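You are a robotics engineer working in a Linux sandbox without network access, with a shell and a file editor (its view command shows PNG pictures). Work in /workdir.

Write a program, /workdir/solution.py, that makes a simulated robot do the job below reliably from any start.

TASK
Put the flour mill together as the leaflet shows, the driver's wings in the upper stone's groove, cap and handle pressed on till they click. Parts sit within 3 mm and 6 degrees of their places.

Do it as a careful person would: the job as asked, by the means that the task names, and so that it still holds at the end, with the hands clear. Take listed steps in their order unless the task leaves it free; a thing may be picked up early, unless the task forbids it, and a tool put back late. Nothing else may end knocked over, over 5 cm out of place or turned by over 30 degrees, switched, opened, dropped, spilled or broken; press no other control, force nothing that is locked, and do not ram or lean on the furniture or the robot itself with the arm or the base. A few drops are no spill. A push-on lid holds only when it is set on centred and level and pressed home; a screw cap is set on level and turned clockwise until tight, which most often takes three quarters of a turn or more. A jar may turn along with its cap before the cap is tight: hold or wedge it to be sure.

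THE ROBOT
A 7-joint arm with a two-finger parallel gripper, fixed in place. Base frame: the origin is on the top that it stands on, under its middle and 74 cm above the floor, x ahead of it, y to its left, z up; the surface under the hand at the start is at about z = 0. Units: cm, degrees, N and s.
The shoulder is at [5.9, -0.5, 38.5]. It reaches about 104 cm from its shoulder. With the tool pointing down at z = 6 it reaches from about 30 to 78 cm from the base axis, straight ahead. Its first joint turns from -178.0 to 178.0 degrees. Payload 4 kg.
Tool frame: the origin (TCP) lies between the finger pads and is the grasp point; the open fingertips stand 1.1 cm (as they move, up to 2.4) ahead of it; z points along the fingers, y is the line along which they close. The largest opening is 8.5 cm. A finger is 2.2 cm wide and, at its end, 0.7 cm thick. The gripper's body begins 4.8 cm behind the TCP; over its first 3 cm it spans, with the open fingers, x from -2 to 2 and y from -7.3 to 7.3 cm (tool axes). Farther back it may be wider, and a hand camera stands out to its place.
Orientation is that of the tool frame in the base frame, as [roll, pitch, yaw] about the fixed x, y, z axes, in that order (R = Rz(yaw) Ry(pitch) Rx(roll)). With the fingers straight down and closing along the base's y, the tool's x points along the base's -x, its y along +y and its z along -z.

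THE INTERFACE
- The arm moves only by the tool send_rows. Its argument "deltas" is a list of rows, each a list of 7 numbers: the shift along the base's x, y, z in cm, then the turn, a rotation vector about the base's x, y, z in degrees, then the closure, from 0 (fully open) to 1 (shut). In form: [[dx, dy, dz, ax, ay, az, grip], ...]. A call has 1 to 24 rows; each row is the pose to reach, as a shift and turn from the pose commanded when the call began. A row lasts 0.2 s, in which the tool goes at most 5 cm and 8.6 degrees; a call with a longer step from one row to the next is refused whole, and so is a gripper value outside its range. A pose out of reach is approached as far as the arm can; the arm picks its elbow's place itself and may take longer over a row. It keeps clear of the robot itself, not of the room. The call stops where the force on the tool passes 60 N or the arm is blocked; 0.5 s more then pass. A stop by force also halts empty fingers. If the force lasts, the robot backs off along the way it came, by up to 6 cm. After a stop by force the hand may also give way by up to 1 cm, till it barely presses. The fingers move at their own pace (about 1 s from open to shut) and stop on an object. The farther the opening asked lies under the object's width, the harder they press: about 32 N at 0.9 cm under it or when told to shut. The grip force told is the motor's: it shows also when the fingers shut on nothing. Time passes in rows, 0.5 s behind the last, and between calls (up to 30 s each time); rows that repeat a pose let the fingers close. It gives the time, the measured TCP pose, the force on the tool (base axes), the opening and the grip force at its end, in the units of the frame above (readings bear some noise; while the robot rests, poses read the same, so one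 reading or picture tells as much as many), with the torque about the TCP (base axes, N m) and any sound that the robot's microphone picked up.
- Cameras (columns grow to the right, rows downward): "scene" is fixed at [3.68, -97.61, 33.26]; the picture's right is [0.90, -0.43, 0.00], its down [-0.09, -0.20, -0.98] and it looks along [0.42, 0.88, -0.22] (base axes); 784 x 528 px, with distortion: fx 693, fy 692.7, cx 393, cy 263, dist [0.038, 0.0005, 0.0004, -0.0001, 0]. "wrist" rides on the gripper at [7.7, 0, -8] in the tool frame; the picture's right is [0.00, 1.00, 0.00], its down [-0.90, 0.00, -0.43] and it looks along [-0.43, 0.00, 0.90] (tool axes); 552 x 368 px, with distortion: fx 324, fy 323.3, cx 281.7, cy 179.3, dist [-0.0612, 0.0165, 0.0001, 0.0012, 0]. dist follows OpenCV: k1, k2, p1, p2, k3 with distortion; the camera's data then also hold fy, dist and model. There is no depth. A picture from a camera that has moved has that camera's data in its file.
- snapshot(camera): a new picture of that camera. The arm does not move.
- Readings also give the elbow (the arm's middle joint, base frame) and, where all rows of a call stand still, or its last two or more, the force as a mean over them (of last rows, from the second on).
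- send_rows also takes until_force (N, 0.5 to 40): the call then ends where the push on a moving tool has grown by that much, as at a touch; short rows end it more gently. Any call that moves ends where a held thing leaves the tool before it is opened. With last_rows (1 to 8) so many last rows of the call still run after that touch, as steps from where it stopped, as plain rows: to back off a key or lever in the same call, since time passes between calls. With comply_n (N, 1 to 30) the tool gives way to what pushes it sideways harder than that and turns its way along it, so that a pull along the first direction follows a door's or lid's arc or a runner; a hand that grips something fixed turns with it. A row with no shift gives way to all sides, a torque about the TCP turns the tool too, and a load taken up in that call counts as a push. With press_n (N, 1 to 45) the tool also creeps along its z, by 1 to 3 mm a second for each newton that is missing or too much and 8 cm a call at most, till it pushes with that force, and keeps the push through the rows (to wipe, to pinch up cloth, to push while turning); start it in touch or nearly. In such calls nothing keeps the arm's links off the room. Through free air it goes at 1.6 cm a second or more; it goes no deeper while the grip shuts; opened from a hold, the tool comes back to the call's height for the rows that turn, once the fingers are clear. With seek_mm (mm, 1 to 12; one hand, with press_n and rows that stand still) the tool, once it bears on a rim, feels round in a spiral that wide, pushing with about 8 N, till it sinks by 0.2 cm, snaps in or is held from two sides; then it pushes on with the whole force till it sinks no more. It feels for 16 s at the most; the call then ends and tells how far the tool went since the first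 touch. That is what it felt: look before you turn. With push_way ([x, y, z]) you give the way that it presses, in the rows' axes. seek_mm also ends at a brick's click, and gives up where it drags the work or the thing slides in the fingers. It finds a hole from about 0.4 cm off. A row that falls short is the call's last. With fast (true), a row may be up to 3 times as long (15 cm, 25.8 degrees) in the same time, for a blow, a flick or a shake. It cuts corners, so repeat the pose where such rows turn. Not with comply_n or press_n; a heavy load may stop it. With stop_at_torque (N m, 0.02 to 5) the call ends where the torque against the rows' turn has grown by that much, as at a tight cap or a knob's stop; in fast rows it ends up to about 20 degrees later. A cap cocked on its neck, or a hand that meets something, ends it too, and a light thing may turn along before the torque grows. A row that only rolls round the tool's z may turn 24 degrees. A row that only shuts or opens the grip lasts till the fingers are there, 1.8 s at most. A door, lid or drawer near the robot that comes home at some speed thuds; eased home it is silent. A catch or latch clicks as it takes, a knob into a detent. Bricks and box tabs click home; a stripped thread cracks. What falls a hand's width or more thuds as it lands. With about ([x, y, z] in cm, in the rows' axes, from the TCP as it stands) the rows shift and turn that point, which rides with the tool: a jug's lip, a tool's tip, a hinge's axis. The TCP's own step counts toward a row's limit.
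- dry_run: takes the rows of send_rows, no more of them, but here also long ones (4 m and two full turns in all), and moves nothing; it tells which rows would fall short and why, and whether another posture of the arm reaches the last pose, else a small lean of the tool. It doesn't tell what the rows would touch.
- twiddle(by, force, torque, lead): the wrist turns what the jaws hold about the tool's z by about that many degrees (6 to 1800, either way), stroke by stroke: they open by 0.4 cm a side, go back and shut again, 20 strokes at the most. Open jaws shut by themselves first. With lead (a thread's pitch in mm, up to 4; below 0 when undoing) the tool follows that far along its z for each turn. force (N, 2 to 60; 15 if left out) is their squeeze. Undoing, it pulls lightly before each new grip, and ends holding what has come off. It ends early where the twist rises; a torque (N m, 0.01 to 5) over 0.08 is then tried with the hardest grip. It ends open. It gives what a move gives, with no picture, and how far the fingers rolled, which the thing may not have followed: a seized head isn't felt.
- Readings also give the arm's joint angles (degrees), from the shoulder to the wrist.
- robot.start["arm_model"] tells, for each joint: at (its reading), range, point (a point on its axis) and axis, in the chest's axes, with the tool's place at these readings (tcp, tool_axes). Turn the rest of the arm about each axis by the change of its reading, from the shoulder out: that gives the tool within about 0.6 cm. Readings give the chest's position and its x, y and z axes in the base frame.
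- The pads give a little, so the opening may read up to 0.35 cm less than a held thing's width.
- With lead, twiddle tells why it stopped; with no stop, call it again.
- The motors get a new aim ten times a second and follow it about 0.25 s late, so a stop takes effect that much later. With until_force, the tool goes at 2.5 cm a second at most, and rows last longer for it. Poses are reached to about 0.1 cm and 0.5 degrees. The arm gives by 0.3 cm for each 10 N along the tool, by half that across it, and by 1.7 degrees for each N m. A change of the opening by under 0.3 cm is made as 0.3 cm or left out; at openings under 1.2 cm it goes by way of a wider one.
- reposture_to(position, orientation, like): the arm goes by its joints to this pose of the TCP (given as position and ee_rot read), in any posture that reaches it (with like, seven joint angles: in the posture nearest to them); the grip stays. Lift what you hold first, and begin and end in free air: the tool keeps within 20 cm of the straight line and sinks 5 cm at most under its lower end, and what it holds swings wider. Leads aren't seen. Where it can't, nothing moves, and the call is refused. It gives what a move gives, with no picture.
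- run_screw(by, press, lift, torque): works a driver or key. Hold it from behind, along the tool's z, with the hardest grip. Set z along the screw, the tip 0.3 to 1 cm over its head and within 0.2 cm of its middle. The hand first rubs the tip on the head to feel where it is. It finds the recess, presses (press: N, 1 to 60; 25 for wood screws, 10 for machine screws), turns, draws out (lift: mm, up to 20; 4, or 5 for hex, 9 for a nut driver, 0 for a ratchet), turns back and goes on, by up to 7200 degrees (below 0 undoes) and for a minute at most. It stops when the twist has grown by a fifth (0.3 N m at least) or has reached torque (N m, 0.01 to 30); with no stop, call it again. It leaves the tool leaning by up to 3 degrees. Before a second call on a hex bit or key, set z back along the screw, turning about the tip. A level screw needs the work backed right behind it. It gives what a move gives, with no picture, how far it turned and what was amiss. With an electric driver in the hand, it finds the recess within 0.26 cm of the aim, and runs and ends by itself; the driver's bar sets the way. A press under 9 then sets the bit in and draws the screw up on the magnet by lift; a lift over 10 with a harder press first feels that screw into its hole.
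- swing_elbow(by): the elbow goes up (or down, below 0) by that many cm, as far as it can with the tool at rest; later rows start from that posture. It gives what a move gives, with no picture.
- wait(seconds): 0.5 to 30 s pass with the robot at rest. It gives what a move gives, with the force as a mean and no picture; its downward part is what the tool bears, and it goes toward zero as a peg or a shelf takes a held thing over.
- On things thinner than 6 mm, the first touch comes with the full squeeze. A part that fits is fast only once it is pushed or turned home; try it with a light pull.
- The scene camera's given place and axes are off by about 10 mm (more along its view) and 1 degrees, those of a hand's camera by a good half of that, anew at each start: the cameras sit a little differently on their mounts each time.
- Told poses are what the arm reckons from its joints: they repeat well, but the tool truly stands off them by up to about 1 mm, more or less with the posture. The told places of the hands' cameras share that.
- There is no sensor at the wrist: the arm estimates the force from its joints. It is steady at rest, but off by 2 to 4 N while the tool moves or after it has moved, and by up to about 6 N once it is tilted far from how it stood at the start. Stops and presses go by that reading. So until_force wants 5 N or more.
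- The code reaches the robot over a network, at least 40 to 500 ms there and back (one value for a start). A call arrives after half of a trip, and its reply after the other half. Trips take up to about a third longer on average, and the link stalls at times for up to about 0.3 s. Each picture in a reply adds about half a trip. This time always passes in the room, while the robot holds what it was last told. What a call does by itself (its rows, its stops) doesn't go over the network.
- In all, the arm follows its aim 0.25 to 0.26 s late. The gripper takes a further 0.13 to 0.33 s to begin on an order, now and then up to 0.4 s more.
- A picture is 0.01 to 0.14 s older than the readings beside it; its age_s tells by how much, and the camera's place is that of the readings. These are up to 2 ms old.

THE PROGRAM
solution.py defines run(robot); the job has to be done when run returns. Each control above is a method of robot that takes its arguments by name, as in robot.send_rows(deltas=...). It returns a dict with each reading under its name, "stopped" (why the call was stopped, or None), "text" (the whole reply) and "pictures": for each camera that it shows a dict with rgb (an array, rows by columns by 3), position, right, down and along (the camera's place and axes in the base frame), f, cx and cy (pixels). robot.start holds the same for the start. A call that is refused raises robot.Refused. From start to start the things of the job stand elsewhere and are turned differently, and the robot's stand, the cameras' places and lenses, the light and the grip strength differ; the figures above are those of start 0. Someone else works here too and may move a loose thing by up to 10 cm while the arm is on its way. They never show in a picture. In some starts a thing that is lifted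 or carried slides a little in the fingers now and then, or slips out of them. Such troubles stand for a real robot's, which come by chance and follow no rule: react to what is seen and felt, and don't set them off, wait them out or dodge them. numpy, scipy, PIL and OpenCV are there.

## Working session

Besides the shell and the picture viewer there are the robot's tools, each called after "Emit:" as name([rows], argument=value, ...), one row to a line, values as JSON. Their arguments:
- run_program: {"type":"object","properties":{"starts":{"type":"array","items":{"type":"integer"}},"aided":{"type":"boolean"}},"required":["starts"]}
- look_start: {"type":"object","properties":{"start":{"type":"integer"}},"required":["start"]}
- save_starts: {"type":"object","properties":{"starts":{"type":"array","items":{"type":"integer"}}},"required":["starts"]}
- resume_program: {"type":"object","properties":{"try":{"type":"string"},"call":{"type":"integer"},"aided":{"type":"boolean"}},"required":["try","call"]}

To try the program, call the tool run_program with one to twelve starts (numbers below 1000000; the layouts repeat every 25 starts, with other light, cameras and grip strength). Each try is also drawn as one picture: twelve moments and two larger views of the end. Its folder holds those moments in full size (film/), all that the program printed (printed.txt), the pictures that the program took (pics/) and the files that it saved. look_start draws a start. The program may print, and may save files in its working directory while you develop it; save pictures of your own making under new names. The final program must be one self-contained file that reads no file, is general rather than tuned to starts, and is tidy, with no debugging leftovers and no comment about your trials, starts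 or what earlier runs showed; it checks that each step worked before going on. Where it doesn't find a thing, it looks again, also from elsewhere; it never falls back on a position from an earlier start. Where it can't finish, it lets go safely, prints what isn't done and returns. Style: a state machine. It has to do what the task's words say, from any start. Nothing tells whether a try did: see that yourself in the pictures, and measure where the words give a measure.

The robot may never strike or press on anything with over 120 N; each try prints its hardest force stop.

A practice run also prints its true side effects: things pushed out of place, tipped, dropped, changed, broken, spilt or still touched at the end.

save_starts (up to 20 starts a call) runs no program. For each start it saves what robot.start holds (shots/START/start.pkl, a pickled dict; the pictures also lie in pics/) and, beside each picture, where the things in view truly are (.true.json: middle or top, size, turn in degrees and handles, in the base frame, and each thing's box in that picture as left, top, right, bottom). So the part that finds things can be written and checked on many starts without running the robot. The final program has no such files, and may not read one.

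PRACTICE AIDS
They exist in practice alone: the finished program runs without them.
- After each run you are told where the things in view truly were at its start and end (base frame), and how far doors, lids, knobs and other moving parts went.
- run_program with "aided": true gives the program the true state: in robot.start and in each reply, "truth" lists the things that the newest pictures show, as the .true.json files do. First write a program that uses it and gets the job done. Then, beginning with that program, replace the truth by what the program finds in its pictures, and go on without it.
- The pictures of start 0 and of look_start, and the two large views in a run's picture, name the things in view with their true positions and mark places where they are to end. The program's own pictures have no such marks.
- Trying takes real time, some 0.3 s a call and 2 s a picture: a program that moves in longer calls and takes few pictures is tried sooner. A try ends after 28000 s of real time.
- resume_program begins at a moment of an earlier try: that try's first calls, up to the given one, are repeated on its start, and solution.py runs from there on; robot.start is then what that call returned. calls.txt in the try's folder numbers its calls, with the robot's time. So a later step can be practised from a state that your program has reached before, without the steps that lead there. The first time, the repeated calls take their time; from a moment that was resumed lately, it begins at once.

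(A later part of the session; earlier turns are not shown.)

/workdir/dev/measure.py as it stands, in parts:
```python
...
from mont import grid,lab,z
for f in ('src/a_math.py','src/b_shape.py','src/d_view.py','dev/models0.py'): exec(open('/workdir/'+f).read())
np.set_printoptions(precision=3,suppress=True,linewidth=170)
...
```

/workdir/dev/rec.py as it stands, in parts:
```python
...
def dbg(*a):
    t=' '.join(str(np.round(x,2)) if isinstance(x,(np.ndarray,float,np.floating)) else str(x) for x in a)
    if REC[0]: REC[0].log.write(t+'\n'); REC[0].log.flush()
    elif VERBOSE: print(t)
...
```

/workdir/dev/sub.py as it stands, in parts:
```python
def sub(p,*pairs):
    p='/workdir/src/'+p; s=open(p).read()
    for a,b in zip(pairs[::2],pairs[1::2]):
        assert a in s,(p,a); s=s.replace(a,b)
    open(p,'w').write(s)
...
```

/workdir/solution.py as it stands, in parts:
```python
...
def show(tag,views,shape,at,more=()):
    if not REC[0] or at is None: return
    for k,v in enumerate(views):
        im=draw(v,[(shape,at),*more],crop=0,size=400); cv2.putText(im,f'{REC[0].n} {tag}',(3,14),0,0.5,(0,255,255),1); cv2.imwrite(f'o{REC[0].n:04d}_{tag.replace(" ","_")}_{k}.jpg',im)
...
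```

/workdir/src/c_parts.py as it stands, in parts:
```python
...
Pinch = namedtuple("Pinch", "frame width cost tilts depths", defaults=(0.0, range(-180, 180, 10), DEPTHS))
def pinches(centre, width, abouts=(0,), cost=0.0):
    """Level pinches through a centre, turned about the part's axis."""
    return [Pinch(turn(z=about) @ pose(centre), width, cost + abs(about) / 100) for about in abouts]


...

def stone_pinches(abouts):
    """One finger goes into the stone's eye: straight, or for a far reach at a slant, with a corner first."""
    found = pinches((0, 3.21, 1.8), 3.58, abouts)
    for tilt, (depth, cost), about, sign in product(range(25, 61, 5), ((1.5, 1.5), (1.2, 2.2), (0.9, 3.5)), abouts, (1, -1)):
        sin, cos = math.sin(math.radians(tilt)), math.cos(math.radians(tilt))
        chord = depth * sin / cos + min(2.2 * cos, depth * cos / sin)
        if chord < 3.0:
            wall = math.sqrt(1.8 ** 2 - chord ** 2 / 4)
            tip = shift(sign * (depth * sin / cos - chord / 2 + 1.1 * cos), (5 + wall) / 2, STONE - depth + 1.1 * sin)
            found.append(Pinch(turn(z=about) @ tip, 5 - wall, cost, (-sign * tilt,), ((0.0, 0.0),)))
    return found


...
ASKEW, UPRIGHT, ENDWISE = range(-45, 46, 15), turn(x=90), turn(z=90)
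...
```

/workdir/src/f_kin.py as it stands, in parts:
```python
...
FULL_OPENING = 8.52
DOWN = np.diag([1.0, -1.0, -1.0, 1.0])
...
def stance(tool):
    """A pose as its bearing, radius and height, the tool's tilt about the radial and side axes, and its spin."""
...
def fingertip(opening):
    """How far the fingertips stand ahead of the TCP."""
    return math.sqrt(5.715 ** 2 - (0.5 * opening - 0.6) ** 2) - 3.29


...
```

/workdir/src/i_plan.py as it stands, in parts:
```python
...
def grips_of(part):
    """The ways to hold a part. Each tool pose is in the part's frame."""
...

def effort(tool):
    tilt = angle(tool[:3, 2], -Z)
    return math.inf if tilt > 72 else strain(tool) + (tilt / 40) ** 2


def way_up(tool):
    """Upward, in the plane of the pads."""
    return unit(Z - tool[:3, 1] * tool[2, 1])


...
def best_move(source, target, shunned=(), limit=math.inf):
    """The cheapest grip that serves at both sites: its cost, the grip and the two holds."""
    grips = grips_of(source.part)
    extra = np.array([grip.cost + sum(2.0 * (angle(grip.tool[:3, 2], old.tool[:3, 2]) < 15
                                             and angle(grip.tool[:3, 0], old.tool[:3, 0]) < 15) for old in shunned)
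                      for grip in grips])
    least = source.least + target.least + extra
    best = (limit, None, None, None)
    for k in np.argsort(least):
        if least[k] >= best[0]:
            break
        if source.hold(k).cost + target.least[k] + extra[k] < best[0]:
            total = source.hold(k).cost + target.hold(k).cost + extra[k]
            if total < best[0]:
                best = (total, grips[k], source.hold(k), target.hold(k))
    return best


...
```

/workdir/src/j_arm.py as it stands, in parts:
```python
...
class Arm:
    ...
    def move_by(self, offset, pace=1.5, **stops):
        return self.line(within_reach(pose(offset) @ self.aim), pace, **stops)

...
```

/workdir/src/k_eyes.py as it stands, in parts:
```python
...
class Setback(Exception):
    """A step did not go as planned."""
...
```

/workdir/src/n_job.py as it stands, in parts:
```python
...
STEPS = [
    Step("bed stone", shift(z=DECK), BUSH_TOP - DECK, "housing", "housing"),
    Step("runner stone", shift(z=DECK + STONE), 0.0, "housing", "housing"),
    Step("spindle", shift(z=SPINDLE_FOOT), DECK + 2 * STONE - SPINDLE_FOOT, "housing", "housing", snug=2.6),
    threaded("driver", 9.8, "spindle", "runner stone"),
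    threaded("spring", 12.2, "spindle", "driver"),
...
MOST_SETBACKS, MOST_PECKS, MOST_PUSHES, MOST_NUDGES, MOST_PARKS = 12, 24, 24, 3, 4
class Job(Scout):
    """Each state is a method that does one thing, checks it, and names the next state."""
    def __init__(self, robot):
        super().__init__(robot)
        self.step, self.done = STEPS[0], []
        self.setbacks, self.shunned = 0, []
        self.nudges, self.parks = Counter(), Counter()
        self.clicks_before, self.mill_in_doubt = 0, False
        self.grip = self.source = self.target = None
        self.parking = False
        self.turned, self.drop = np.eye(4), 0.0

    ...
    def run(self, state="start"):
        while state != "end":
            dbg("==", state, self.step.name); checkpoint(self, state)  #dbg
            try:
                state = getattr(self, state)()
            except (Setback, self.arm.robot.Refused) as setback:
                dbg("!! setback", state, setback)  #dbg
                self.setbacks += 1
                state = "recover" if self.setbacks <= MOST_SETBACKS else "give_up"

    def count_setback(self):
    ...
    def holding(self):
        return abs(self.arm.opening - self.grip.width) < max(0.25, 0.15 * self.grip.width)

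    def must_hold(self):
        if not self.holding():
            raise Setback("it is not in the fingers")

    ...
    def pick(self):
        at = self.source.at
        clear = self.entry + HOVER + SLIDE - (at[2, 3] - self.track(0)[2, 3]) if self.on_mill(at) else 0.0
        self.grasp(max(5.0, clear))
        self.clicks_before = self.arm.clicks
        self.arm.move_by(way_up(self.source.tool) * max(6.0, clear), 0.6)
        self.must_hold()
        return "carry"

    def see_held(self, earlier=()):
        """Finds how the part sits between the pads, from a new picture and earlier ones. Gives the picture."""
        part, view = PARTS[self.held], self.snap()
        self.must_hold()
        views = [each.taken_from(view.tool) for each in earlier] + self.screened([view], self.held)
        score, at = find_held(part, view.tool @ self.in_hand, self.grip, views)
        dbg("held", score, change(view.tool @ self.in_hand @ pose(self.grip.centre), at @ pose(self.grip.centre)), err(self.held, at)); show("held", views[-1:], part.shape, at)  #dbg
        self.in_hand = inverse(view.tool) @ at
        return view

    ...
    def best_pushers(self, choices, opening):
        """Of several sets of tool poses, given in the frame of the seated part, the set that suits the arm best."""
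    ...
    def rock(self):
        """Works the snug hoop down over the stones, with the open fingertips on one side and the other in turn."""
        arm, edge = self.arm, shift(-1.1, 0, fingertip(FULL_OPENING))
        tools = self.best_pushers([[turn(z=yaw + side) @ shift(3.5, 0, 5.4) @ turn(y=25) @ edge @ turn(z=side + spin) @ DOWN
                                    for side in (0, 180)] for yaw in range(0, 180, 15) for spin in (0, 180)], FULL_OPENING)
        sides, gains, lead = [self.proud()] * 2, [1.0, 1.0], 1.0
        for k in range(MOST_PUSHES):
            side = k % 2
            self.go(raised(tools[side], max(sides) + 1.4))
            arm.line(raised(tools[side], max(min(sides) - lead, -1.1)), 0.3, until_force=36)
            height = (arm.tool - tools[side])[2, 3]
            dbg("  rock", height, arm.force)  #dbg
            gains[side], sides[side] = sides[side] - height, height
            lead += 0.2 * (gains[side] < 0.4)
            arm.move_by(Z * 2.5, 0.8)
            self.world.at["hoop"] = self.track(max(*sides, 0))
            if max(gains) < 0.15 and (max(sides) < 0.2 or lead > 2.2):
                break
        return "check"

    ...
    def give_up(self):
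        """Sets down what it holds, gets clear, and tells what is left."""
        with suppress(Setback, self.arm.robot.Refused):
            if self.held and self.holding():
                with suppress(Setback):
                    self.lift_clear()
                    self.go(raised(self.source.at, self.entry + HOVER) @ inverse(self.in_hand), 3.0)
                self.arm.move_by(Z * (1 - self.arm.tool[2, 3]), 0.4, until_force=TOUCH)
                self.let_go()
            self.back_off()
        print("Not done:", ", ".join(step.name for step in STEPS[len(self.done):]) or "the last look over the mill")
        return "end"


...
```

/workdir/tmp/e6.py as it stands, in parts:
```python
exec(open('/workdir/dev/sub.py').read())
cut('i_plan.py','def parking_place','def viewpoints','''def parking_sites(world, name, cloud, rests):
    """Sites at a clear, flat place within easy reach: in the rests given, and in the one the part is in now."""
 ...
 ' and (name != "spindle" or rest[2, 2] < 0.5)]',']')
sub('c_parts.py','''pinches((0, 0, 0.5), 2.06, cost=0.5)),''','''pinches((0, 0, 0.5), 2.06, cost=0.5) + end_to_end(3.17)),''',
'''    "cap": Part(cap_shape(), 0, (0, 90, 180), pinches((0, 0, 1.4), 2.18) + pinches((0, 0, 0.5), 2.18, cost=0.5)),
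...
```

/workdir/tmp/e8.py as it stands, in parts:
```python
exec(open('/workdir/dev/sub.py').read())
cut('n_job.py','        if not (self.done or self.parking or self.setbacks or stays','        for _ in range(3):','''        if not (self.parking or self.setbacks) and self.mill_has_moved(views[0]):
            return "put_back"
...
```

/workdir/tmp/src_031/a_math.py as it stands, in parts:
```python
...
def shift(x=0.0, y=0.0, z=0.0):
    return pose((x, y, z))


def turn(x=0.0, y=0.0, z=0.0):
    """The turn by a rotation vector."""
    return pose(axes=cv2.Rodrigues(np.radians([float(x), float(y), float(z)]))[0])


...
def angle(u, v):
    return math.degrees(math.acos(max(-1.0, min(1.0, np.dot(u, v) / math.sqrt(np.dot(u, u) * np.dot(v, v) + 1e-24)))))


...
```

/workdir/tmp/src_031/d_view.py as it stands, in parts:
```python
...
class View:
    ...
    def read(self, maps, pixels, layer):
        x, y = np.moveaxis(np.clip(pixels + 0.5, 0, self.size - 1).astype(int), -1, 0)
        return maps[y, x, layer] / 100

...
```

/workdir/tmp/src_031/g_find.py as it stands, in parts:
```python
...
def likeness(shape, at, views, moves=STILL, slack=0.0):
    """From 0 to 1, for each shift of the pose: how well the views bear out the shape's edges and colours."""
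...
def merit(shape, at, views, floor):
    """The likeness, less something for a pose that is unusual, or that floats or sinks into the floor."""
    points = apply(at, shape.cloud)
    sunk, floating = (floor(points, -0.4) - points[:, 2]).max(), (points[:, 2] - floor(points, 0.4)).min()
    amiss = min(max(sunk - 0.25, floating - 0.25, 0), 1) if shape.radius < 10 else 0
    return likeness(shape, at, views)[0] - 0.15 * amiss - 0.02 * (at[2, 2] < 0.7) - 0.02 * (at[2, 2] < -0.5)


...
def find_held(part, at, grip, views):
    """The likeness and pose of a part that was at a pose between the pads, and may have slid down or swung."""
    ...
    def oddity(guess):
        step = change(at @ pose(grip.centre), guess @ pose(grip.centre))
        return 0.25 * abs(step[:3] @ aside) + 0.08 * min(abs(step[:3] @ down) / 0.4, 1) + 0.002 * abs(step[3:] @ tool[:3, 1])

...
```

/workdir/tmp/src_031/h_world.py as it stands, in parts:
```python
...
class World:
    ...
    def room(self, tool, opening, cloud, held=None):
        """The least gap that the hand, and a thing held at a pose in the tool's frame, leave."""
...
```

```bash
cd /workdir && python - <<'EOF'
exec(open('dev/sub.py').read())
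sub('c_parts.py','''def stone_pinches(abouts):
    """One finger goes into the stone's eye: straight, or for a far reach at a slant, with a corner first."""
    found = pinches((0, 3.21, 1.8), 3.58, abouts)
    for tilt, (depth, cost), about, sign in product(range(25, 61, 5), ((1.5, 1.5), (1.2, 2.2), (0.9, 3.5)), abouts, (1, -1)):
''','''def stone_pinches(abouts):
    """One finger goes into the stone's eye: straight, or for a far reach with a corner first, away from the groove."""
    found, depths = pinches((0, 3.21, 1.8), 3.58, abouts), ((1.5, 1.5), (1.2, 2.2), (0.9, 3.5))
    for tilt, (depth, cost), about, sign in product(range(25, 61, 5), depths, abouts, (1, -1)):
''','        if chord < 3.0:','        if chord < 3.0 and abs(about) <= 60:')
sub('i_plan.py','''    grips = grips_of(source.part)
    extra = np.array([grip.cost + sum(2.0 * (angle(grip.tool[:3, 2], old.tool[:3, 2]) < 15
                                             and angle(grip.tool[:3, 0], old.tool[:3, 0]) < 15) for old in shunned)
                      for grip in grips])
''','''    grips = grips_of(source.part)
    extra = np.array([grip.cost + sum(2.0 * kinship(grip, old) for old in shunned) for grip in grips])
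''','''def effort(tool):''','''def kinship(grip, other):
    """1 for much the same grip, a half for the same with the hand turned round, else 0."""
    along, across = (angle(grip.tool[:3, axis], other.tool[:3, axis]) for axis in (2, 1))
    return (along < 15) * ((across < 15) + 0.5 * (across > 165))


def effort(tool):''')
sub('n_job.py','''        self.arm.move_by(way_up(self.source.tool) * max(6.0, clear), 0.6)
        self.must_hold()
''','''        self.arm.move_by(way_up(self.source.tool) * max(6.0, clear), 0.6)
        if not self.holding():
            self.shunned.append(self.grip)
            raise Setback("it did not come up with the fingers")
''','''            except (Setback, self.arm.robot.Refused) as setback:
                dbg("!! setback", state, setback)  #dbg
                self.setbacks += 1
                state = "recover" if self.setbacks <= MOST_SETBACKS else "give_up"
''','''            except Exception as trouble:
                dbg("!! setback", state, trouble if isinstance(trouble, Setback) else "CRASH " + __import__("traceback").format_exc())  #dbg
                self.setbacks, self.trouble = self.setbacks + 1, f"{self.step.name}: {trouble}"
                state = "recover" if self.setbacks <= MOST_SETBACKS else "give_up"
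''','''        self.setbacks, self.shunned = 0, []
        self.nudges''','''        self.setbacks, self.trouble, self.shunned = 0, None, []
        self.nudges''','''        with suppress(Setback, self.arm.robot.Refused):
            if self.held and self.holding():''','''        with suppress(Exception):
            if self.held and self.holding():''','''        print("Not done:", ", ".join(step.name for step in STEPS[len(self.done):]) or "the last look over the mill")
''','''        left = ", ".join(step.name for step in STEPS[len(self.done):]) or "the last look over the mill"
        print(f"Not done: {left} ({self.trouble}).")
''')
EOF
cat src/b_shape.py src/d_view.py
```

```text
# ----------------------------------------------------------------------------
# Shapes
# ----------------------------------------------------------------------------

class Shape:
    """A body made of flat four-cornered faces, with the edges between them."""

    def __init__(self, corners, faces, stuff, edges, sides, marks):
        self.corners, self.faces, self.stuff = corners, faces, stuff
        self.edges, self.sides, self.marks = edges, sides, marks
        quads = corners[faces]
        across = np.cross(quads[:, 2] - quads[:, 0], quads[:, 3] - quads[:, 1])
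        self.areas = np.linalg.norm(across, axis=1) / 2
        self.normals = unit(across)
        self.centres = quads.mean(1)
        self.offsets = (self.normals * self.centres).sum(1)
        bend = (self.normals[sides[:, 0]] * self.normals[sides[:, 1]]).sum(1)
        self.sharp = (bend < 0.88) & marks
        self.bounds = np.array([[corners.min(0), corners.max(0)]])
        self.middle = self.bounds[0].mean(0)
        self.radius = np.linalg.norm(corners - self.middle, axis=1).max()

    def __add__(self, other):
        corners, faces = len(self.corners), len(self.faces)
        return Shape(np.vstack([self.corners, other.corners]),
                     np.vstack([self.faces, other.faces + corners]),
                     np.r_[self.stuff, other.stuff],
                     np.vstack([self.edges, other.edges + corners]),
                     np.vstack([self.sides, other.sides + faces]),
                     np.r_[self.marks, other.marks])

    def moved(self, by):
        return Shape(apply(by, self.corners), self.faces, self.stuff, self.edges, self.sides, self.marks)

    def scatter(self, count):
        """Points spread evenly over the surface."""
        k = np.arange(count) + 0.5
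        face = np.searchsorted(np.cumsum(self.areas) / self.areas.sum(), k / count)
        u, v = (k * 0.7548777 % 1)[:, None], (k * 0.5698403 % 1)[:, None]
        q = self.corners[self.faces[face]]
        return (q[:, 0] * (1 - u) + q[:, 1] * u) * (1 - v) + (q[:, 3] * (1 - u) + q[:, 2] * u) * v

    @cached_property
    def specks(self):
        return self.scatter(30)

    @cached_property
    def cloud(self):
        """Points on the surface and the edges, close enough to keep a finger out."""
        spacing = max(0.3, math.sqrt(self.areas.sum() / 1500))
        rims = [np.linspace(a, b, 2 + int(np.linalg.norm(b - a) / spacing))
                for a, b in self.corners[self.edges[self.sharp]]]
        return np.unique(np.vstack([self.scatter(int(self.areas.sum() / spacing ** 2))] + rims).round(2), axis=0)


def sweep(outline, profile, stuff, plain=()):
    """A closed profile of (scale, z) pairs, swept round an outline. Rings in plain show no edge."""
    n, m = len(outline), len(profile)
    corners = np.array([(x * r, y * r, z) for r, z in profile for x, y in outline], float)
    i, j = (a.ravel() for a in np.mgrid[:m, :n])
    here, beside, above = i * n + j, i * n + (j + 1) % n, (i + 1) % m * n + j
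    faces = np.c_[here, beside, (i + 1) % m * n + (j + 1) % n, above]
    edges = np.r_[np.c_[here, beside], np.c_[here, above]]
    sides = np.r_[np.c_[here, (i - 1) % m * n + j], np.c_[here, i * n + (j - 1) % n]]
    radii = np.array([r for r, _ in profile])
    real = np.r_[radii[i] > 0, radii[i] + radii[(i + 1) % m] > 0]
    marks = np.r_[~np.isin(i, plain), np.ones(n * m, bool)]
    return Shape(corners, faces, np.full(n * m, stuff), edges[real], sides[real], marks[real])


def lathe(profile, stuff, count=32, plain=()):
    """A turned body; its profile of (radius, z) goes up on the outside."""
    turns = np.arange(count) * 2 * math.pi / count
    return sweep(np.c_[np.cos(turns), np.sin(turns)], profile, stuff, plain)


def disc(radius, low, high, stuff):
    return lathe([(0, low), (radius, low), (radius, high), (0, high)], stuff, 24)


def box(xs, ys, zs, stuff):
    a, b = (xs[1] - xs[0]) / 2, (ys[1] - ys[0]) / 2
    body = sweep([(a, -b), (a, b), (-a, b), (-a, -b)], [(0, zs[0]), (1, zs[0]), (1, zs[1]), (0, zs[1])], stuff)
    return body.moved(shift(xs[0] + a, ys[0] + b))


def both(size):
    return -size / 2, size / 2


# ----------------------------------------------------------------------------
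# Pictures, and fitting shapes to their edges
# ----------------------------------------------------------------------------

# Each material's ranges of lightness, warmth and tint (against the table's) and of roughness.
ANY = (-9, 9)
LOOKS = {
    WOOD: ((-1.6, -0.12), (0.09, 0.5), (-0.15, 0.2), ANY),
    OAK: (ANY, (0.06, 0.4), (-0.15, 0.2), ANY),
    PINE: ((-0.5, 9), (-0.3, -0.08), (-0.1, 0.07), (-9, -3.6)),
    TIMBER: (ANY, (-0.27, 9), ANY, ANY),
    STEEL: ((-0.6, 9), (-9, -0.3), ANY, ANY),
    MIRROR: (ANY, (-9, -0.25), ANY, ANY),
    COIL: ((-0.95, 9), (-9, -0.1), ANY, (-3.8, 9)),
    IRON: ((-9, -0.42), (-9, -0.15), ANY, ANY),
    SHADE: ((-9, -0.45), ANY, ANY, ANY),
    COPPER: (ANY, (0.38, 9), (0.0, 9), ANY),
    BRASS: (ANY, (0.0, 9), (-9, -0.17), ANY),
    GRANITE: (ANY, (-9, -0.36), ANY, (-3.4, 9)),
    SANDSTONE: (ANY, (-0.37, -0.1), ANY, (-3.5, 9)),
    PAPER: ((-0.5, 9), (-9, -0.3), ANY, ANY),
}
SOFTNESS = (0.25, 0.1, 0.1, 0.5)
BEARINGS = 8


def colours(rgb):
    """Each pixel's lightness, warmth, tint and roughness."""
    red, green, blue = cv2.split(np.log(cv2.GaussianBlur(rgb, (0, 0), 1.0) + 8))
    grey = np.log(rgb.mean(2) + 8)
    grain = np.abs(cv2.GaussianBlur(grey, (0, 0), 0.7) - cv2.GaussianBlur(grey, (0, 0), 1.6))
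    rough = cv2.GaussianBlur(np.log(cv2.medianBlur(grain, 5) + 0.004), (0, 0), 1.5)
    return cv2.merge([(red + green + blue) / 3, red - blue, red + blue - 2 * green, rough])


def table_colour(views):
    seen = np.concatenate([colours(view.rgb)[::4, ::4].reshape(-1, 4) for view in views])
    return np.median(seen[seen[:, 1] > min(0.45, np.percentile(seen[:, 1], 85))], axis=0) * (1, 1, 1, 0)


class View:
    """One picture of the hand camera, with what is known to stand in its way."""

    def __init__(self, picture, tool, mount, table):
        self.rgb = np.asarray(picture["rgb"], np.float32)[:, :, :3]
        self.size = np.array(self.rgb.shape[1::-1])
        self.focal = np.array([picture["f"], picture.get("fy", picture["f"])], float)
        self.centre = np.array([picture["cx"], picture["cy"]], float)
        self.lens = np.asarray(picture.get("dist", np.zeros(5)), float)
        self.tool, self.table = tool, table
        self.screens = []
        self.mounted(mount)
        red, green, blue = cv2.split(self.rgb)
        self.tones = cv2.merge([(red + green + blue) / 3, (red - blue) * 0.9, (red + blue - 2 * green) * 0.9])

    def mounted(self, mount):
        self.camera = self.tool @ mount
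        self.from_base = inverse(self.camera)
        self.eye = self.camera[:3, 3]

    def taken_from(self, tool):
        """The same picture as if the hand had stood elsewhere, which is true of what it holds."""
        twin = copy.copy(self)
        twin.edges, twin.materials, twin.tool = self.edges, self.materials, tool
        twin.mounted(inverse(self.tool) @ self.camera)
        twin.screens = [(self.hand[0], tool)]
        return twin

    @cached_property
    def materials(self):
        """For each pixel and material, from 0 to 100: how like it the pixel looks."""
        features = cv2.split((colours(self.rgb) - self.table).astype(np.float32))
        out = np.zeros(self.rgb.shape[:2] + (PAPER + 1,), np.int8)
        for stuff, ranges in LOOKS.items():
            like = 100.0
            for value, (low, high), soft in zip(features, ranges, SOFTNESS):
                like = like * np.clip(np.minimum(value - low, high - value) / soft + 0.5, 0, 1)
            out[..., stuff] = cv2.GaussianBlur(like, (0, 0), 0.8)
        return out

    @cached_property
    def edges(self):
        """For each pixel and bearing, from 0 to 100: how plainly an edge runs by it, across that bearing."""
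        tones = cv2.GaussianBlur(self.tones, (0, 0), 0.9)
        gain = np.sqrt(140 / (tones[..., 0] + 20))
        right, down = (cv2.Sobel(tones, cv2.CV_32F, *way, scale=1 / 8) for way in ((1, 0), (0, 1)))
        busy = cv2.GaussianBlur(np.sqrt((right ** 2 + down ** 2).sum(2)) * gain, (0, 0), 5)
        out = np.zeros(self.rgb.shape[:2] + (BEARINGS,), np.int8)
        x, y = np.meshgrid(np.arange(-5, 6), np.arange(-5, 6))
        for k in range(BEARINGS):
            c, s = math.cos(k * math.pi / BEARINGS), math.sin(k * math.pi / BEARINGS)
            stroke = np.exp(-(x * c + y * s) ** 2 / 0.5 - (y * c - x * s) ** 2 / 12)
            over, along = (np.sqrt((cv2.filter2D(slope, -1, stroke / stroke.sum()) ** 2).sum(2))
                           for slope in (right * c + down * s, down * c - right * s))
            strength = np.maximum(over - along, 0) * gain
            out[..., k] = 100 * strength ** 2 / (strength ** 2 + (1.5 + 0.6 * busy) ** 2)
        return out

    def read(self, maps, pixels, layer):
        x, y = np.moveaxis(np.clip(pixels + 0.5, 0, self.size - 1).astype(int), -1, 0)
        return maps[y, x, layer] / 100

    def pixels(self, points):
        p = apply(self.from_base, points)
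        depth = np.maximum(p[..., 2], 0.5)
        x, y = np.clip(p[..., 0] / depth, -1.5, 1.5), np.clip(p[..., 1] / depth, -1.5, 1.5)
        k1, k2, p1, p2, k3 = self.lens
        rr = x * x + y * y
        gain = 1 + rr * (k1 + rr * (k2 + rr * k3))
        bent = np.stack([x * gain + 2 * p1 * x * y + p2 * (rr + 2 * x * x),
                         y * gain + p1 * (rr + 2 * y * y) + 2 * p2 * x * y], -1)
        return bent * self.focal + self.centre

    def scale(self, point):
        """Pixels to the centimetre at a point."""
        return self.focal[0] / np.linalg.norm(self.eye - point)

    def framed(self, pixels, margin=3):
        return ((pixels > margin) & (pixels < self.size - 1 - margin)).all(-1)

    def open_to(self, points):
        """Which points are in the picture and not behind the fingers or other known things."""
        seen = self.framed(self.pixels(points))
        for shape, at in self.screens:
            local = inverse(at)
            seen[seen] = ~hidden(shape, apply(local, self.eye), apply(local, points[seen]))
        return seen


def hidden(shape, eye, points, slack=0.06):
    """Which points lie behind the shape, seen from the eye."""
    out = np.zeros(len(points), bool)
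    rays = points - eye
    reach = np.linalg.norm(rays, axis=1)
    rays = rays / reach[:, None]
    near = np.linalg.norm(np.cross(rays, shape.middle - eye), axis=1) < shape.radius
    if not near.any():
        return out
    height = shape.normals @ eye - shape.offsets
    front = (height > 1e-6) & (shape.areas > 1e-9)
    quads = shape.corners[shape.faces[front]] - eye
    rays32 = rays[near].astype(np.float32)
    hit = rays32 @ -shape.normals[front].T.astype(np.float32) * (reach[near, None] - slack) > height[front]
    for k in range(4):
        wall = unit(np.cross(quads[:, k], quads[:, (k + 1) % 4]))
        hit &= rays32 @ wall.T.astype(np.float32) <= -1e-6 * np.abs(wall).sum(1)
    out[near] = hit.any(1)
    return out


def sample(image, pixels):
    flat = np.ascontiguousarray(pixels, np.float32).reshape(len(pixels), -1, 2)
    taken = cv2.remap(image, flat, None, cv2.INTER_LINEAR, borderMode=cv2.BORDER_REPLICATE)
    return taken.reshape(pixels.shape[:-1] + image.shape[2:])


def outline(shape, at, view, spacing=3.0):
    """Points on the edges that the view should show: places, directions, faces, and which are on a contour."""
    eye = apply(inverse(at), view.eye)
    facing = (shape.normals @ eye > shape.offsets)[shape.sides]
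    shown = np.flatnonzero((facing[:, 0] != facing[:, 1]) | (shape.sharp & facing.any(1)))
    ends = shape.corners[shape.edges[shown]]
    pixels = view.pixels(apply(at, ends))
    lengths = np.minimum(np.linalg.norm(pixels[:, 1] - pixels[:, 0], axis=1), 600) + 1e-9
    total = np.cumsum(lengths)
    along = np.arange(spacing / 2, total[-1], spacing)
    edge = np.searchsorted(total, along)
    share = 1 - (total[edge] - along) / lengths[edge]
    ways = ends[edge, 1] - ends[edge, 0]
    points = ends[edge, 0] + ways * share[:, None]
    keep = view.open_to(apply(at, points))
    keep[keep] = ~hidden(shape, eye, points[keep])
    edge = shown[edge[keep]]
    face = shape.sides[edge, (shape.areas[shape.sides[edge]] * facing[edge]).argmax(1)]
    return apply(at, points[keep]), unit(ways[keep]) @ at[:3, :3].T, face, ~facing[edge].all(1)


def across(view, points, ways):
    """The pixels of edge points and the picture's directions across the edges there."""
    pixels = view.pixels(points)
    along = unit(view.pixels(points + 0.05 * ways) - pixels)
    return pixels, np.c_[along[:, 1], -along[:, 0]]


def contrast(view, pixels, normals, reach, blend):
    """How sharply the picture changes at steps of half a pixel across each edge point."""
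    steps = np.arange(-reach - 1, reach + 1.01, 0.5)
    sideways = np.arange(-blend, blend + 0.01, 1.0)
    tangents = np.c_[-normals[:, 1], normals[:, 0]]
    grid = (pixels[:, None, None] + steps[:, None, None] * normals[:, None, None]
            + sideways[:, None] * tangents[:, None, None])
    tones = sample(view.tones, grid).mean(2)
    slope = (tones[:, 4:] - tones[:, :-4] + tones[:, 3:-1] - tones[:, 1:-3]) / 3
    level = (tones[:, 4:, 0] + tones[:, :-4, 0]) / 2
    return steps[2:-2], np.linalg.norm(slope, axis=2) * np.sqrt(140 / (level + 20))


def pulls(view, pixels, normals, spread, blend):
    """For each edge point, the way to the picture's likeliest edge near it, and the trust in that."""
    steps, strength = contrast(view, pixels, normals, math.ceil(2.5 * spread) + 1, blend)
    left, here, right = strength[:, :-2], strength[:, 1:-1], strength[:, 2:]
    peak = (here >= left) & (here > right)
    places = steps[1:-1] + 0.25 * (left - right) / np.minimum(left + right - 2 * here, -1e-6) * peak
    odds = peak * here ** 3 / (here ** 2.5 + 5.0 ** 2.5) * np.exp(-0.5 * (places / spread) ** 2)
    total = odds.sum(1) + 1e-9
    mean = (odds * places).sum(1) / total
    scatter = (odds * (places - mean[:, None]) ** 2).sum(1) / total
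    return mean, total / (total + 1.0) / (1 + 4 * scatter / spread ** 2)


def slopes(view, points, normals, about):
    """How each edge point moves across its edge for a step of its body (cm and degrees)."""
    local = apply(view.from_base, points)
    scaled = normals * view.focal
    push = np.c_[scaled, -(scaled * local[:, :2]).sum(1) / local[:, 2]] / local[:, 2:] @ view.camera[:3, :3].T
    return np.c_[push, np.radians(np.cross(points - about, push))]
```

```bash
cd /workdir && cat src/e_fit.py src/g_find.py
```

```text
def leeway(shifts, turns, axes=np.eye(3)):
    """The weight of a belief that a pose is right to within these spreads along and about the axes."""
    frame = np.kron(np.eye(2), axes[:3, :3])
    return frame @ np.diag(np.r_[shifts * np.ones(3), turns * np.ones(3)] ** -2.0) @ frame.T


def evidence(shape, at, view, spread):
    """The edge points of a shape in a view: places, normals, pulls and weights."""
    points, ways, _, _ = outline(shape, at, view)
    if len(points) < 4:
        return None
    pixels, normals = across(view, points, ways)
    speckle = max(5, round(0.35 * view.scale(points[0]))) if shape.stuff[0] in (GRANITE, SANDSTONE, COIL) else 2
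    pull, trust = pulls(view, pixels, normals, spread, speckle)
    return points, normals, pull, trust / (1 + (pull / spread) ** 2) / (spread * (1 + len(points) / 25))


def fit(shape, at, views, belief, spreads=(4, 3, 3, 2, 2, 1.5, 1.5, 1, 1), about=None, expected=None):
    """Draws a pose onto the edges in the views. Gives it, and the weight that the views gave it."""
    about = shape.middle if about is None else about
    expected = at if expected is None else expected
    for spread in spreads:
        centre = apply(at, about)
        seen, push = np.zeros((6, 6)), belief @ change(at @ pose(about), expected @ pose(about))
        for view in views:
            found = evidence(shape, at, view, spread)
            if found:
                points, normals, pull, weight = found
                rows = slopes(view, points, normals, centre)
                seen += rows.T @ (rows * weight[:, None])
                push += rows.T @ (weight * pull * 1.3)
        at = nudged(at, np.linalg.solve(belief + seen, push), centre)
    return at, seen


def calibrate(things, views, mount, spreads):
    """Fits the camera's place on the hand together with upright things that it saw from several sides."""
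    poses, first = [at for _, at in things], mount
    on_hand, standing = leeway(1.5, 1.5), leeway((5, 5, 0.02), (0.1, 0.1, 10))
    for spread in spreads:
        weights = block_diag(on_hand, *[standing] * len(poses))
        push = weights @ np.concatenate([change(mount, first)]
                                        + [change(now, at) for now, (_, at) in zip(poses, things)])
        for view in views:
            view.mounted(mount)
            for k, (shape, _) in enumerate(things):
                found = evidence(shape, poses[k], view, spread)
                if found:
                    points, normals, pull, weight = found
                    rows = np.zeros((len(points), len(push)))
                    rows[:, :6] = -slopes(view, points, normals, view.eye) @ np.kron(np.eye(2), view.tool[:3, :3])
                    rows[:, 6 * k + 6:6 * k + 12] = slopes(view, points, normals, poses[k][:3, 3])
                    weights += rows.T @ (rows * weight[:, None])
                    push += rows.T @ (weight * pull * 1.3)
        steps = np.linalg.solve(weights, push).reshape(-1, 6)
        mount = nudged(mount, steps[0])
        poses = [nudged(at, step) for at, step in zip(poses, steps[1:])]
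    return mount, poses


# ----------------------------------------------------------------------------
# Finding things in pictures
# ----------------------------------------------------------------------------

PLAN = np.stack(np.meshgrid(np.arange(-40.0, 121), np.arange(-100.0, 101), indexing="ij"), -1)
SQUARES = PLAN.reshape(-1, 2)
STILL = np.zeros((1, 3))
FOUND, SURE = 0.36, 0.47


def score_of(guess):
    return guess[0]


def leading(guesses, count):
    return sorted(guesses, key=score_of, reverse=True)[:count]


def lattice(reach, step, axes=(X, Y)):
    """Shifts within a disc."""
    ticks = np.arange(-(reach // step), reach // step + 1) * step
    return np.array([a * axes[0] + b * axes[1] for a in ticks for b in ticks if math.hypot(a, b) <= reach + 1e-6])


def likeness(shape, at, views, moves=STILL, slack=0.0):
    """From 0 to 1, for each shift of the pose: how well the views bear out the shape's edges and colours."""
    total, count = np.zeros(len(moves)), 0.3
    for view in views:
        scale = view.scale(apply(at, shape.middle))
        points, ways, faces, contour = outline(shape, at, view, max(3.0, scale * shape.radius / 11))
        if len(points) < 6:
            continue
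        pixels, normals = across(view, points, ways)
        inward = view.pixels(points + 0.05 * unit(apply(at, shape.centres[faces]) - points)) - pixels
        inward = normals * np.sign((inward * normals).sum(1))[:, None]
        drift = view.pixels(points[:, None] + np.eye(3) * 0.5) - view.pixels(points[:, None] - np.eye(3) * 0.5)
        moved = pixels + np.tensordot(moves, drift, (1, 1))
        bearing = np.round(np.arctan2(normals[:, 1], normals[:, 0]) * BEARINGS / math.pi).astype(int) % BEARINGS
        blur = max(1.0, 0.6 * slack * scale)
        edge = np.maximum.reduce([view.read(view.edges, moved + inward * k, bearing)
                                  for k in np.linspace(-blur, blur, 3 if blur < 2.5 else 5)])
        stuff = shape.stuff[faces]
        deep = 1.6 + blur + 0.15 * scale * (shape.stuff[0] == COIL)
        colour = (view.read(view.materials, moved + inward * deep, stuff)
                  - view.read(view.materials, moved - inward * deep, stuff) * contour)
        weights = np.bincount(stuff)[stuff] ** -0.5
        shown = view.open_to(apply(at, shape.specks)).mean()
        total += shown * np.where(stuff == MIRROR, edge * 0.8, (edge + colour) / 2) @ weights / weights.sum()
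        count += shown
    return total / count


def stays(shape, at, views, reach, least):
    """Whether the views bear out a pose, and none beside it clearly better."""
    moves = np.r_[lattice(0.25, 0.2), lattice(reach, max(0.2, reach / 25))]
    scores = likeness(shape, at, views, moves)
    return scores[np.linalg.norm(moves, axis=1) < 0.3].max() >= max(least, scores.max() - 0.08)


def plan_map(stuff, heights, views):
    """For each square of the plan, how like a material it looks at its height."""
    points = np.c_[SQUARES, np.zeros(len(SQUARES)) + heights]
    total, count = np.zeros(len(points)), np.full(len(points), 0.2)
    for view in views:
        seen = view.open_to(points)
        total[seen] += view.read(view.materials, view.pixels(points[seen]), stuff)
        count[seen] += 1
    return (total / count).reshape(PLAN.shape[:2])


def table_top(views):
    """For each square of the plan, how far inside the table's edge it lies, as far as the views show."""
    wooden = cv2.morphologyEx((plan_map(TIMBER, 0, views) > 0.6).astype(np.uint8), cv2.MORPH_OPEN, np.ones((5, 5)))
    _, labels, sizes, _ = cv2.connectedComponentsWithStats(wooden)
    top = np.zeros_like(wooden)
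    if len(sizes) > 1:
        largest = labels == 1 + sizes[1:, cv2.CC_STAT_AREA].argmax()
        cv2.fillConvexPoly(top, cv2.convexHull(cv2.findNonZero(largest.astype(np.uint8))), 1)
    return cv2.distanceTransform(top, cv2.DIST_L2, 3)


def likely_spots(part, amount, free, allowed, count):
    """The places on the plan round which the amount of a part's material lies as it would round the part."""
    shape = part.shape
    size = math.ceil(shape.radius + 3)
    distance = np.hypot(*np.mgrid[-size:size + 1, -size:size + 1])
    radii = np.linalg.norm(part.sprawl[:, :2], axis=1)
    body = np.exp(-(distance[..., None] - radii) ** 2).sum(-1) / np.maximum(distance, 1)
    around = distance <= size
    amount = cv2.morphologyEx(amount, cv2.MORPH_TOPHAT, (distance <= size - 1).astype(np.uint8)) * free
    patch = cv2.filter2D(amount, -1, body / body.sum() - around / around.sum()) * allowed
    spots = []
    while len(spots) < count and patch.max() > 0.01:
        spots.append(SQUARES[patch.argmax()])
        patch[np.linalg.norm(PLAN - spots[-1], axis=2) < max(3.0, 0.7 * shape.radius)] = 0
    return spots


def clearest(views, shape, at, count):
    """The views that show the most of a shape, and largest."""
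    points = apply(at, shape.specks)
    worth = [view.open_to(points).mean() ** 2 / np.linalg.norm(view.eye - points.mean(0)) for view in views]
    return [views[k] for k in np.argsort(worth)[::-1][:count] if worth[k] > 0]


def search(part, spots, views, floor, reach, propped=False):
    """The best match for a part that lies near one of the spots, or is propped there: its merit and pose."""
    shape = part.shape
    coarse = max(1.0, shape.radius / 7)

    def best_shift(at, near, moves):
        scores = likeness(shape, at, near, moves, 0.3 * coarse)
        return scores.max(), pose(moves[scores.argmax()]) @ at, near

    def best_fit(guesses):
        fitted = [(settle(shape, at, near, 0.45 * coarse), near) for _, at, near in leading(guesses, 8) if near]
        return max([(0.0, None)] + [(merit(shape, at, near, floor), at) for at, near in fitted], key=score_of)

    moves, lying = lattice(reach, 0.45 * coarse), []
    for spot in spots:
        site = shift(*spot, floor(np.array([spot]), 0.0)[0])
        near = clearest(views, shape, site @ part.rests[0], 4 if shape.radius < 15 else 7)
        for rest in part.rests:
            span = part.period if abs(rest[2, 2]) > 0.99 else 360
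            yaws = np.linspace(0, span, max(1, round(span / min(30, 70 * coarse / shape.radius))), False)
            lying += [best_shift(site @ turn(z=yaw) @ rest, near, moves) for yaw in yaws]
    best = best_fit(lying)
    if not propped or best[0] > SURE:
        return best
    moves = np.vstack([lattice(0.6 + 0.3 * shape.radius, 0.45) + Z * up for up in np.arange(-1.0, 2.6, 0.6)])
    leaning = []
    for (_, at, near), tip in product(leading(lying, 6), lattice(3.2, 1.0) * min(20.0, 70 / shape.radius)):
        tipped = nudged(at, np.r_[0, 0, 0, tip], apply(at, shape.middle))
        low, was = (apply(each, shape.corners)[:, 2].min() for each in (tipped, at))
        leaning.append(best_shift(raised(tipped, was - low), near, moves))
    other = best_fit(leaning)
    return other if other[0] > best[0] + 0.03 else best


def merit(shape, at, views, floor):
    """The likeness, less something for a pose that is unusual, or that floats or sinks into the floor."""
    points = apply(at, shape.cloud)
    sunk, floating = (floor(points, -0.4) - points[:, 2]).max(), (points[:, 2] - floor(points, 0.4)).min()
    amiss = min(max(sunk - 0.25, floating - 0.25, 0), 1) if shape.radius < 10 else 0
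    return likeness(shape, at, views)[0] - 0.15 * amiss - 0.02 * (at[2, 2] < 0.7) - 0.02 * (at[2, 2] < -0.5)


def narrowing(doubt, view, point):
    """The spreads, in pixels, by which to draw in a pose that is in doubt by some cm."""
    widest = max(2.0, doubt * view.scale(point))
    return np.geomspace(widest, 1.0, 5 + int(widest))


def settle(shape, at, views, doubt):
    """Fits a thing that lies loose, and may be tipped over a board's edge."""
    tips = 10 if shape.radius < 10 else 0.3
    belief = leeway((2, 2, 0.5), (tips, tips, 15))
    return fit(shape, at, views, belief, narrowing(doubt, views[0], at[:3, 3]))[0]


def polish(shape, at, views, floor):
    """Tries the fit again from poses near by, and stands the thing level if that fits as well."""
    tip = min(15.0, 35 / shape.radius)
    at = best_turn(shape, at, views, 12, shape.middle)
    steps = np.diag([0, 0, 0.4, tip, tip, 0])[2:5]
    steps = np.vstack([np.zeros(6), steps, -steps])
    tries = [settle(shape, nudged(at, step, apply(at, shape.middle)), views, 0.15) for step in steps]
    score, at = max(((merit(shape, at, views, floor), at) for at in tries), key=score_of)
    if angle(at[:3, 2], Z) < tip:
        level = nudged(at, np.r_[0, 0, 0, rotvec(swing(at[:3, 2], Z))], apply(at, shape.middle))
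        level = fit(shape, level, views, leeway((1, 1, 0.15), (0.02, 0.02, 10)), (2, 1.5, 1, 1))[0]
        under = floor(apply(level, shape.cloud), 0.0)
        if merit(shape, level, views, floor) > score - (0.04 if under.mean() > 0.6 * under.max() or not under.any() else 0):
            at = level
    return score, at


def groove_darkness(at, views):
    """How much darker the runner stone looks in its groove than beside it."""
    radii, sides = np.r_[np.linspace(2.1, 4.8, 15), np.linspace(-4.8, -2.1, 15)], np.linspace(-0.75, 0.75, 16)
    points = apply(at, [[(x, y, STONE) for y in sides] for x in radii])
    signs, total = np.where(np.abs(sides) > 0.46, 1 / 6, -1 / 10), 0.0
    for view in views:
        seen = view.open_to(points.reshape(-1, 3)).reshape(points.shape[:2]).all(1)
        total += (np.log(sample(view.tones, view.pixels(points))[..., 0] + 8) @ signs)[seen].sum()
    return total / (len(radii) * len(views))


def best_turn(shape, at, views, span, about=STILL[0]):
    """The pose, turned about its own axis by up to span degrees to where it matches best."""
    def match(yaw):
        turned = nudged(at, np.r_[0, 0, 0, at[:3, 2] * yaw], apply(at, about))
        score = groove_darkness(turned, views) if shape.stuff[0] == SANDSTONE else likeness(shape, turned, views)[0]
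        return score - 0.015 * abs(yaw) / span, turned

    return max(map(match, np.linspace(-span, span, 13)), key=score_of)[1]


def find_held(part, at, grip, views):
    """The likeness and pose of a part that was at a pose between the pads, and may have slid down or swung."""
    shape, tool, pinched = part.shape, views[-1].tool, apply(at, grip.centre)
    hub = grip.centre - grip.tool[:3, 1] * (grip.centre @ grip.tool[:3, 1])
    down = -way_up(tool)
    aside = np.cross(down, tool[:3, 1])
    moves, guesses = lattice(0.3, 0.1, (aside, down / 2)), []
    slender = 0.25 if shape.stuff[0] == MIRROR else 1.0
    lever = np.cross(apply(at, shape.cloud.mean(0)) - pinched, -Z) @ tool[:3, 1]

    def oddity(guess):
        step = change(at @ pose(grip.centre), guess @ pose(grip.centre))
        return 0.25 * abs(step[:3] @ aside) + 0.08 * min(abs(step[:3] @ down) / 0.4, 1) + 0.002 * abs(step[3:] @ tool[:3, 1])

    for drop, swung in product(np.arange(0, 2.6, 0.3), range(6 if abs(lever) > 0.8 else 1)):
        tipped = tool[:3, 1] * np.sign(lever) * swung * min(6.0, 20 / shape.radius)
        guess = nudged(at, np.r_[down * drop, tipped], pinched)
        scores = likeness(shape, guess, views, moves, 0.08) - 0.25 * np.abs(moves @ aside)
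        guesses.append((scores.max() - oddity(guess), pose(moves[scores.argmax()]) @ guess))
    tries, belief = [], leeway((0.06, 0.04, 0.06), slender, tool)
    for guess in [at, guesses[0][1]] + [guess for _, guess in leading(guesses[1:], 3)]:
        guess = fit(shape, guess, views, belief, narrowing(0.15, views[-1], pinched), hub)[0]
        if part.period:
            guess = fit(shape, best_turn(shape, guess, views, 6, hub), views, belief, (2, 1.5, 1, 1), hub)[0]
        tries.append((likeness(shape, guess, views)[0] - oddity(guess), guess))
    return max(tries, key=score_of)
```

```bash
cd /workdir && cat > dev/final.sh <<'EOF'
#!/bin/bash
# builds the self-contained program into $1 (default solution.py)
cd /workdir; out=${1:-solution.py}
cat src/[a-z]_*.py | grep -v '#dbg$' > $out
python dev/lint.py $out x; grep -n 'dbg\|show(' $out; wc -l $out
EOF
chmod +x dev/final.sh; dev/final.sh tmp/final.py; awk 'length>120{print FILENAME": "FNR": "$0}' src/*.py | grep -v '#dbg'
```

```text
unused: []
unused local see_held {'score'}
long lines: [330, 942, 980, 1263, 1956, 1963, 1964]
lint done
2158 tmp/final.py
src/c_parts.py: 143:                    pinches((0, 0, 2.1), 2.36, ASKEW) + [Pinch(shift(0, y, 1.2) @ UPRIGHT, 2.4, 2.0) for y in (-0.5, 0.5)]
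src/g_find.py: 175:         if merit(shape, level, views, floor) > score - (0.04 if under.mean() > 0.6 * under.max() or not under.any() else 0):
src/g_find.py: 213:         return 0.25 * abs(step[:3] @ aside) + 0.08 * min(abs(step[:3] @ down) / 0.4, 1) + 0.002 * abs(step[3:] @ tool[:3, 1])
src/i_plan.py: 201:         return min(2.0, *(gap + 0.25 * np.linalg.norm(tool[:3, 3] - end[:3, 3]) for gap, end in zip(gaps, (first, last))))
src/n_job.py: 362:             return effort(tool) + 10 * max(1.0 - self.world.room(tool, opening, cloud), 0) + abs(stance(tool)[5] - spin) / 200
src/n_job.py: 369:         tools = self.best_pushers([[turn(z=yaw + side) @ shift(3.5, 0, 5.4) @ turn(y=25) @ edge @ turn(z=side + spin) @ DOWN
src/n_job.py: 370:                                     for side in (0, 180)] for yaw in range(0, 180, 15) for spin in (0, 180)], FULL_OPENING)
```

```bash
cd /workdir && python - <<'EOF'
exec(open('dev/sub.py').read())
sub('c_parts.py','''pinches((0, 0, 2.1), 2.36, ASKEW) + [Pinch(shift(0, y, 1.2) @ UPRIGHT, 2.4, 2.0) for y in (-0.5, 0.5)]
''','''pinches((0, 0, 2.1), 2.36, ASKEW)
                   + [Pinch(shift(0, y, 1.2) @ UPRIGHT, 2.4, 2.0) for y in (-0.5, 0.5)]
''')
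sub('g_find.py','''        if merit(shape, level, views, floor) > score - (0.04 if under.mean() > 0.6 * under.max() or not under.any() else 0):
''','''        borne = under.mean() > 0.6 * under.max() or not under.any()
        if merit(shape, level, views, floor) > score - 0.04 * borne:
''','''        return 0.25 * abs(step[:3] @ aside) + 0.08 * min(abs(step[:3] @ down) / 0.4, 1) + 0.002 * abs(step[3:] @ tool[:3, 1])
''','''        return (0.25 * abs(step[:3] @ aside) + 0.08 * min(abs(step[:3] @ down) / 0.4, 1)
                + 0.002 * abs(step[3:] @ tool[:3, 1]))
''','''    """The likeness and pose of a part that was at''','''    """The pose of a part that was at''','''        tries.append((likeness(shape, guess, views)[0] - oddity(guess), guess))
    return max(tries, key=score_of)''','''        tries.append((likeness(shape, guess, views)[0] - oddity(guess), guess))
    return max(tries, key=score_of)[1]''')
sub('i_plan.py','''        return min(2.0, *(gap + 0.25 * np.linalg.norm(tool[:3, 3] - end[:3, 3]) for gap, end in zip(gaps, (first, last))))
''','''        grown = (gap + 0.25 * np.linalg.norm(tool[:3, 3] - end[:3, 3]) for gap, end in zip(gaps, (first, last)))
        return min(2.0, *grown)
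''')
sub('n_job.py','''            return effort(tool) + 10 * max(1.0 - self.world.room(tool, opening, cloud), 0) + abs(stance(tool)[5] - spin) / 200
''','''            cramped = max(1.0 - self.world.room(tool, opening, cloud), 0)
            return effort(tool) + 10 * cramped + abs(stance(tool)[5] - spin) / 200
''','''        arm, edge = self.arm, shift(-1.1, 0, fingertip(FULL_OPENING))
        tools = self.best_pushers([[turn(z=yaw + side) @ shift(3.5, 0, 5.4) @ turn(y=25) @ edge @ turn(z=side + spin) @ DOWN
                                    for side in (0, 180)] for yaw in range(0, 180, 15) for spin in (0, 180)], FULL_OPENING)
''','''        arm, on_rim = self.arm, shift(3.5, 0, 5.4) @ turn(y=25) @ shift(-1.1, 0, fingertip(FULL_OPENING))
        tools = self.best_pushers([[turn(z=yaw + side) @ on_rim @ turn(z=side + spin) @ DOWN for side in (0, 180)]
                                   for yaw in range(0, 180, 15) for spin in (0, 180)], FULL_OPENING)
''','''        score, at = find_held(part,''','''        at = find_held(part,''','dbg("held", score,','dbg("held", likeness(part.shape, at, views)[0],')
s=open('src/a_math.py').read()
open('src/a_math.py','w').write('''"""Puts the flour mill together.

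The hand camera surveys the table, and is calibrated on the mill's housing. Each part is found by matching a model
of it to the edges and colours in the pictures. Then, in the leaflet's order, it is picked up, seen again between the
fingers, lowered to its seat by feel, pressed home where it needs that, and checked by eye. The state machine is Job.
"""

'''+s)
EOF
dev/final.sh tmp/final.py; dev/build.sh 99; rm -rf tmp/src_033; cp -r src tmp/src_033; df -h /workdir | tail -1; du -sh runs
```

```text
unused: []
long lines: []
lint done
2170 tmp/final.py
lint done
/dev/vda        252G  7.6G   74G  10% /
6.1G	runs
```

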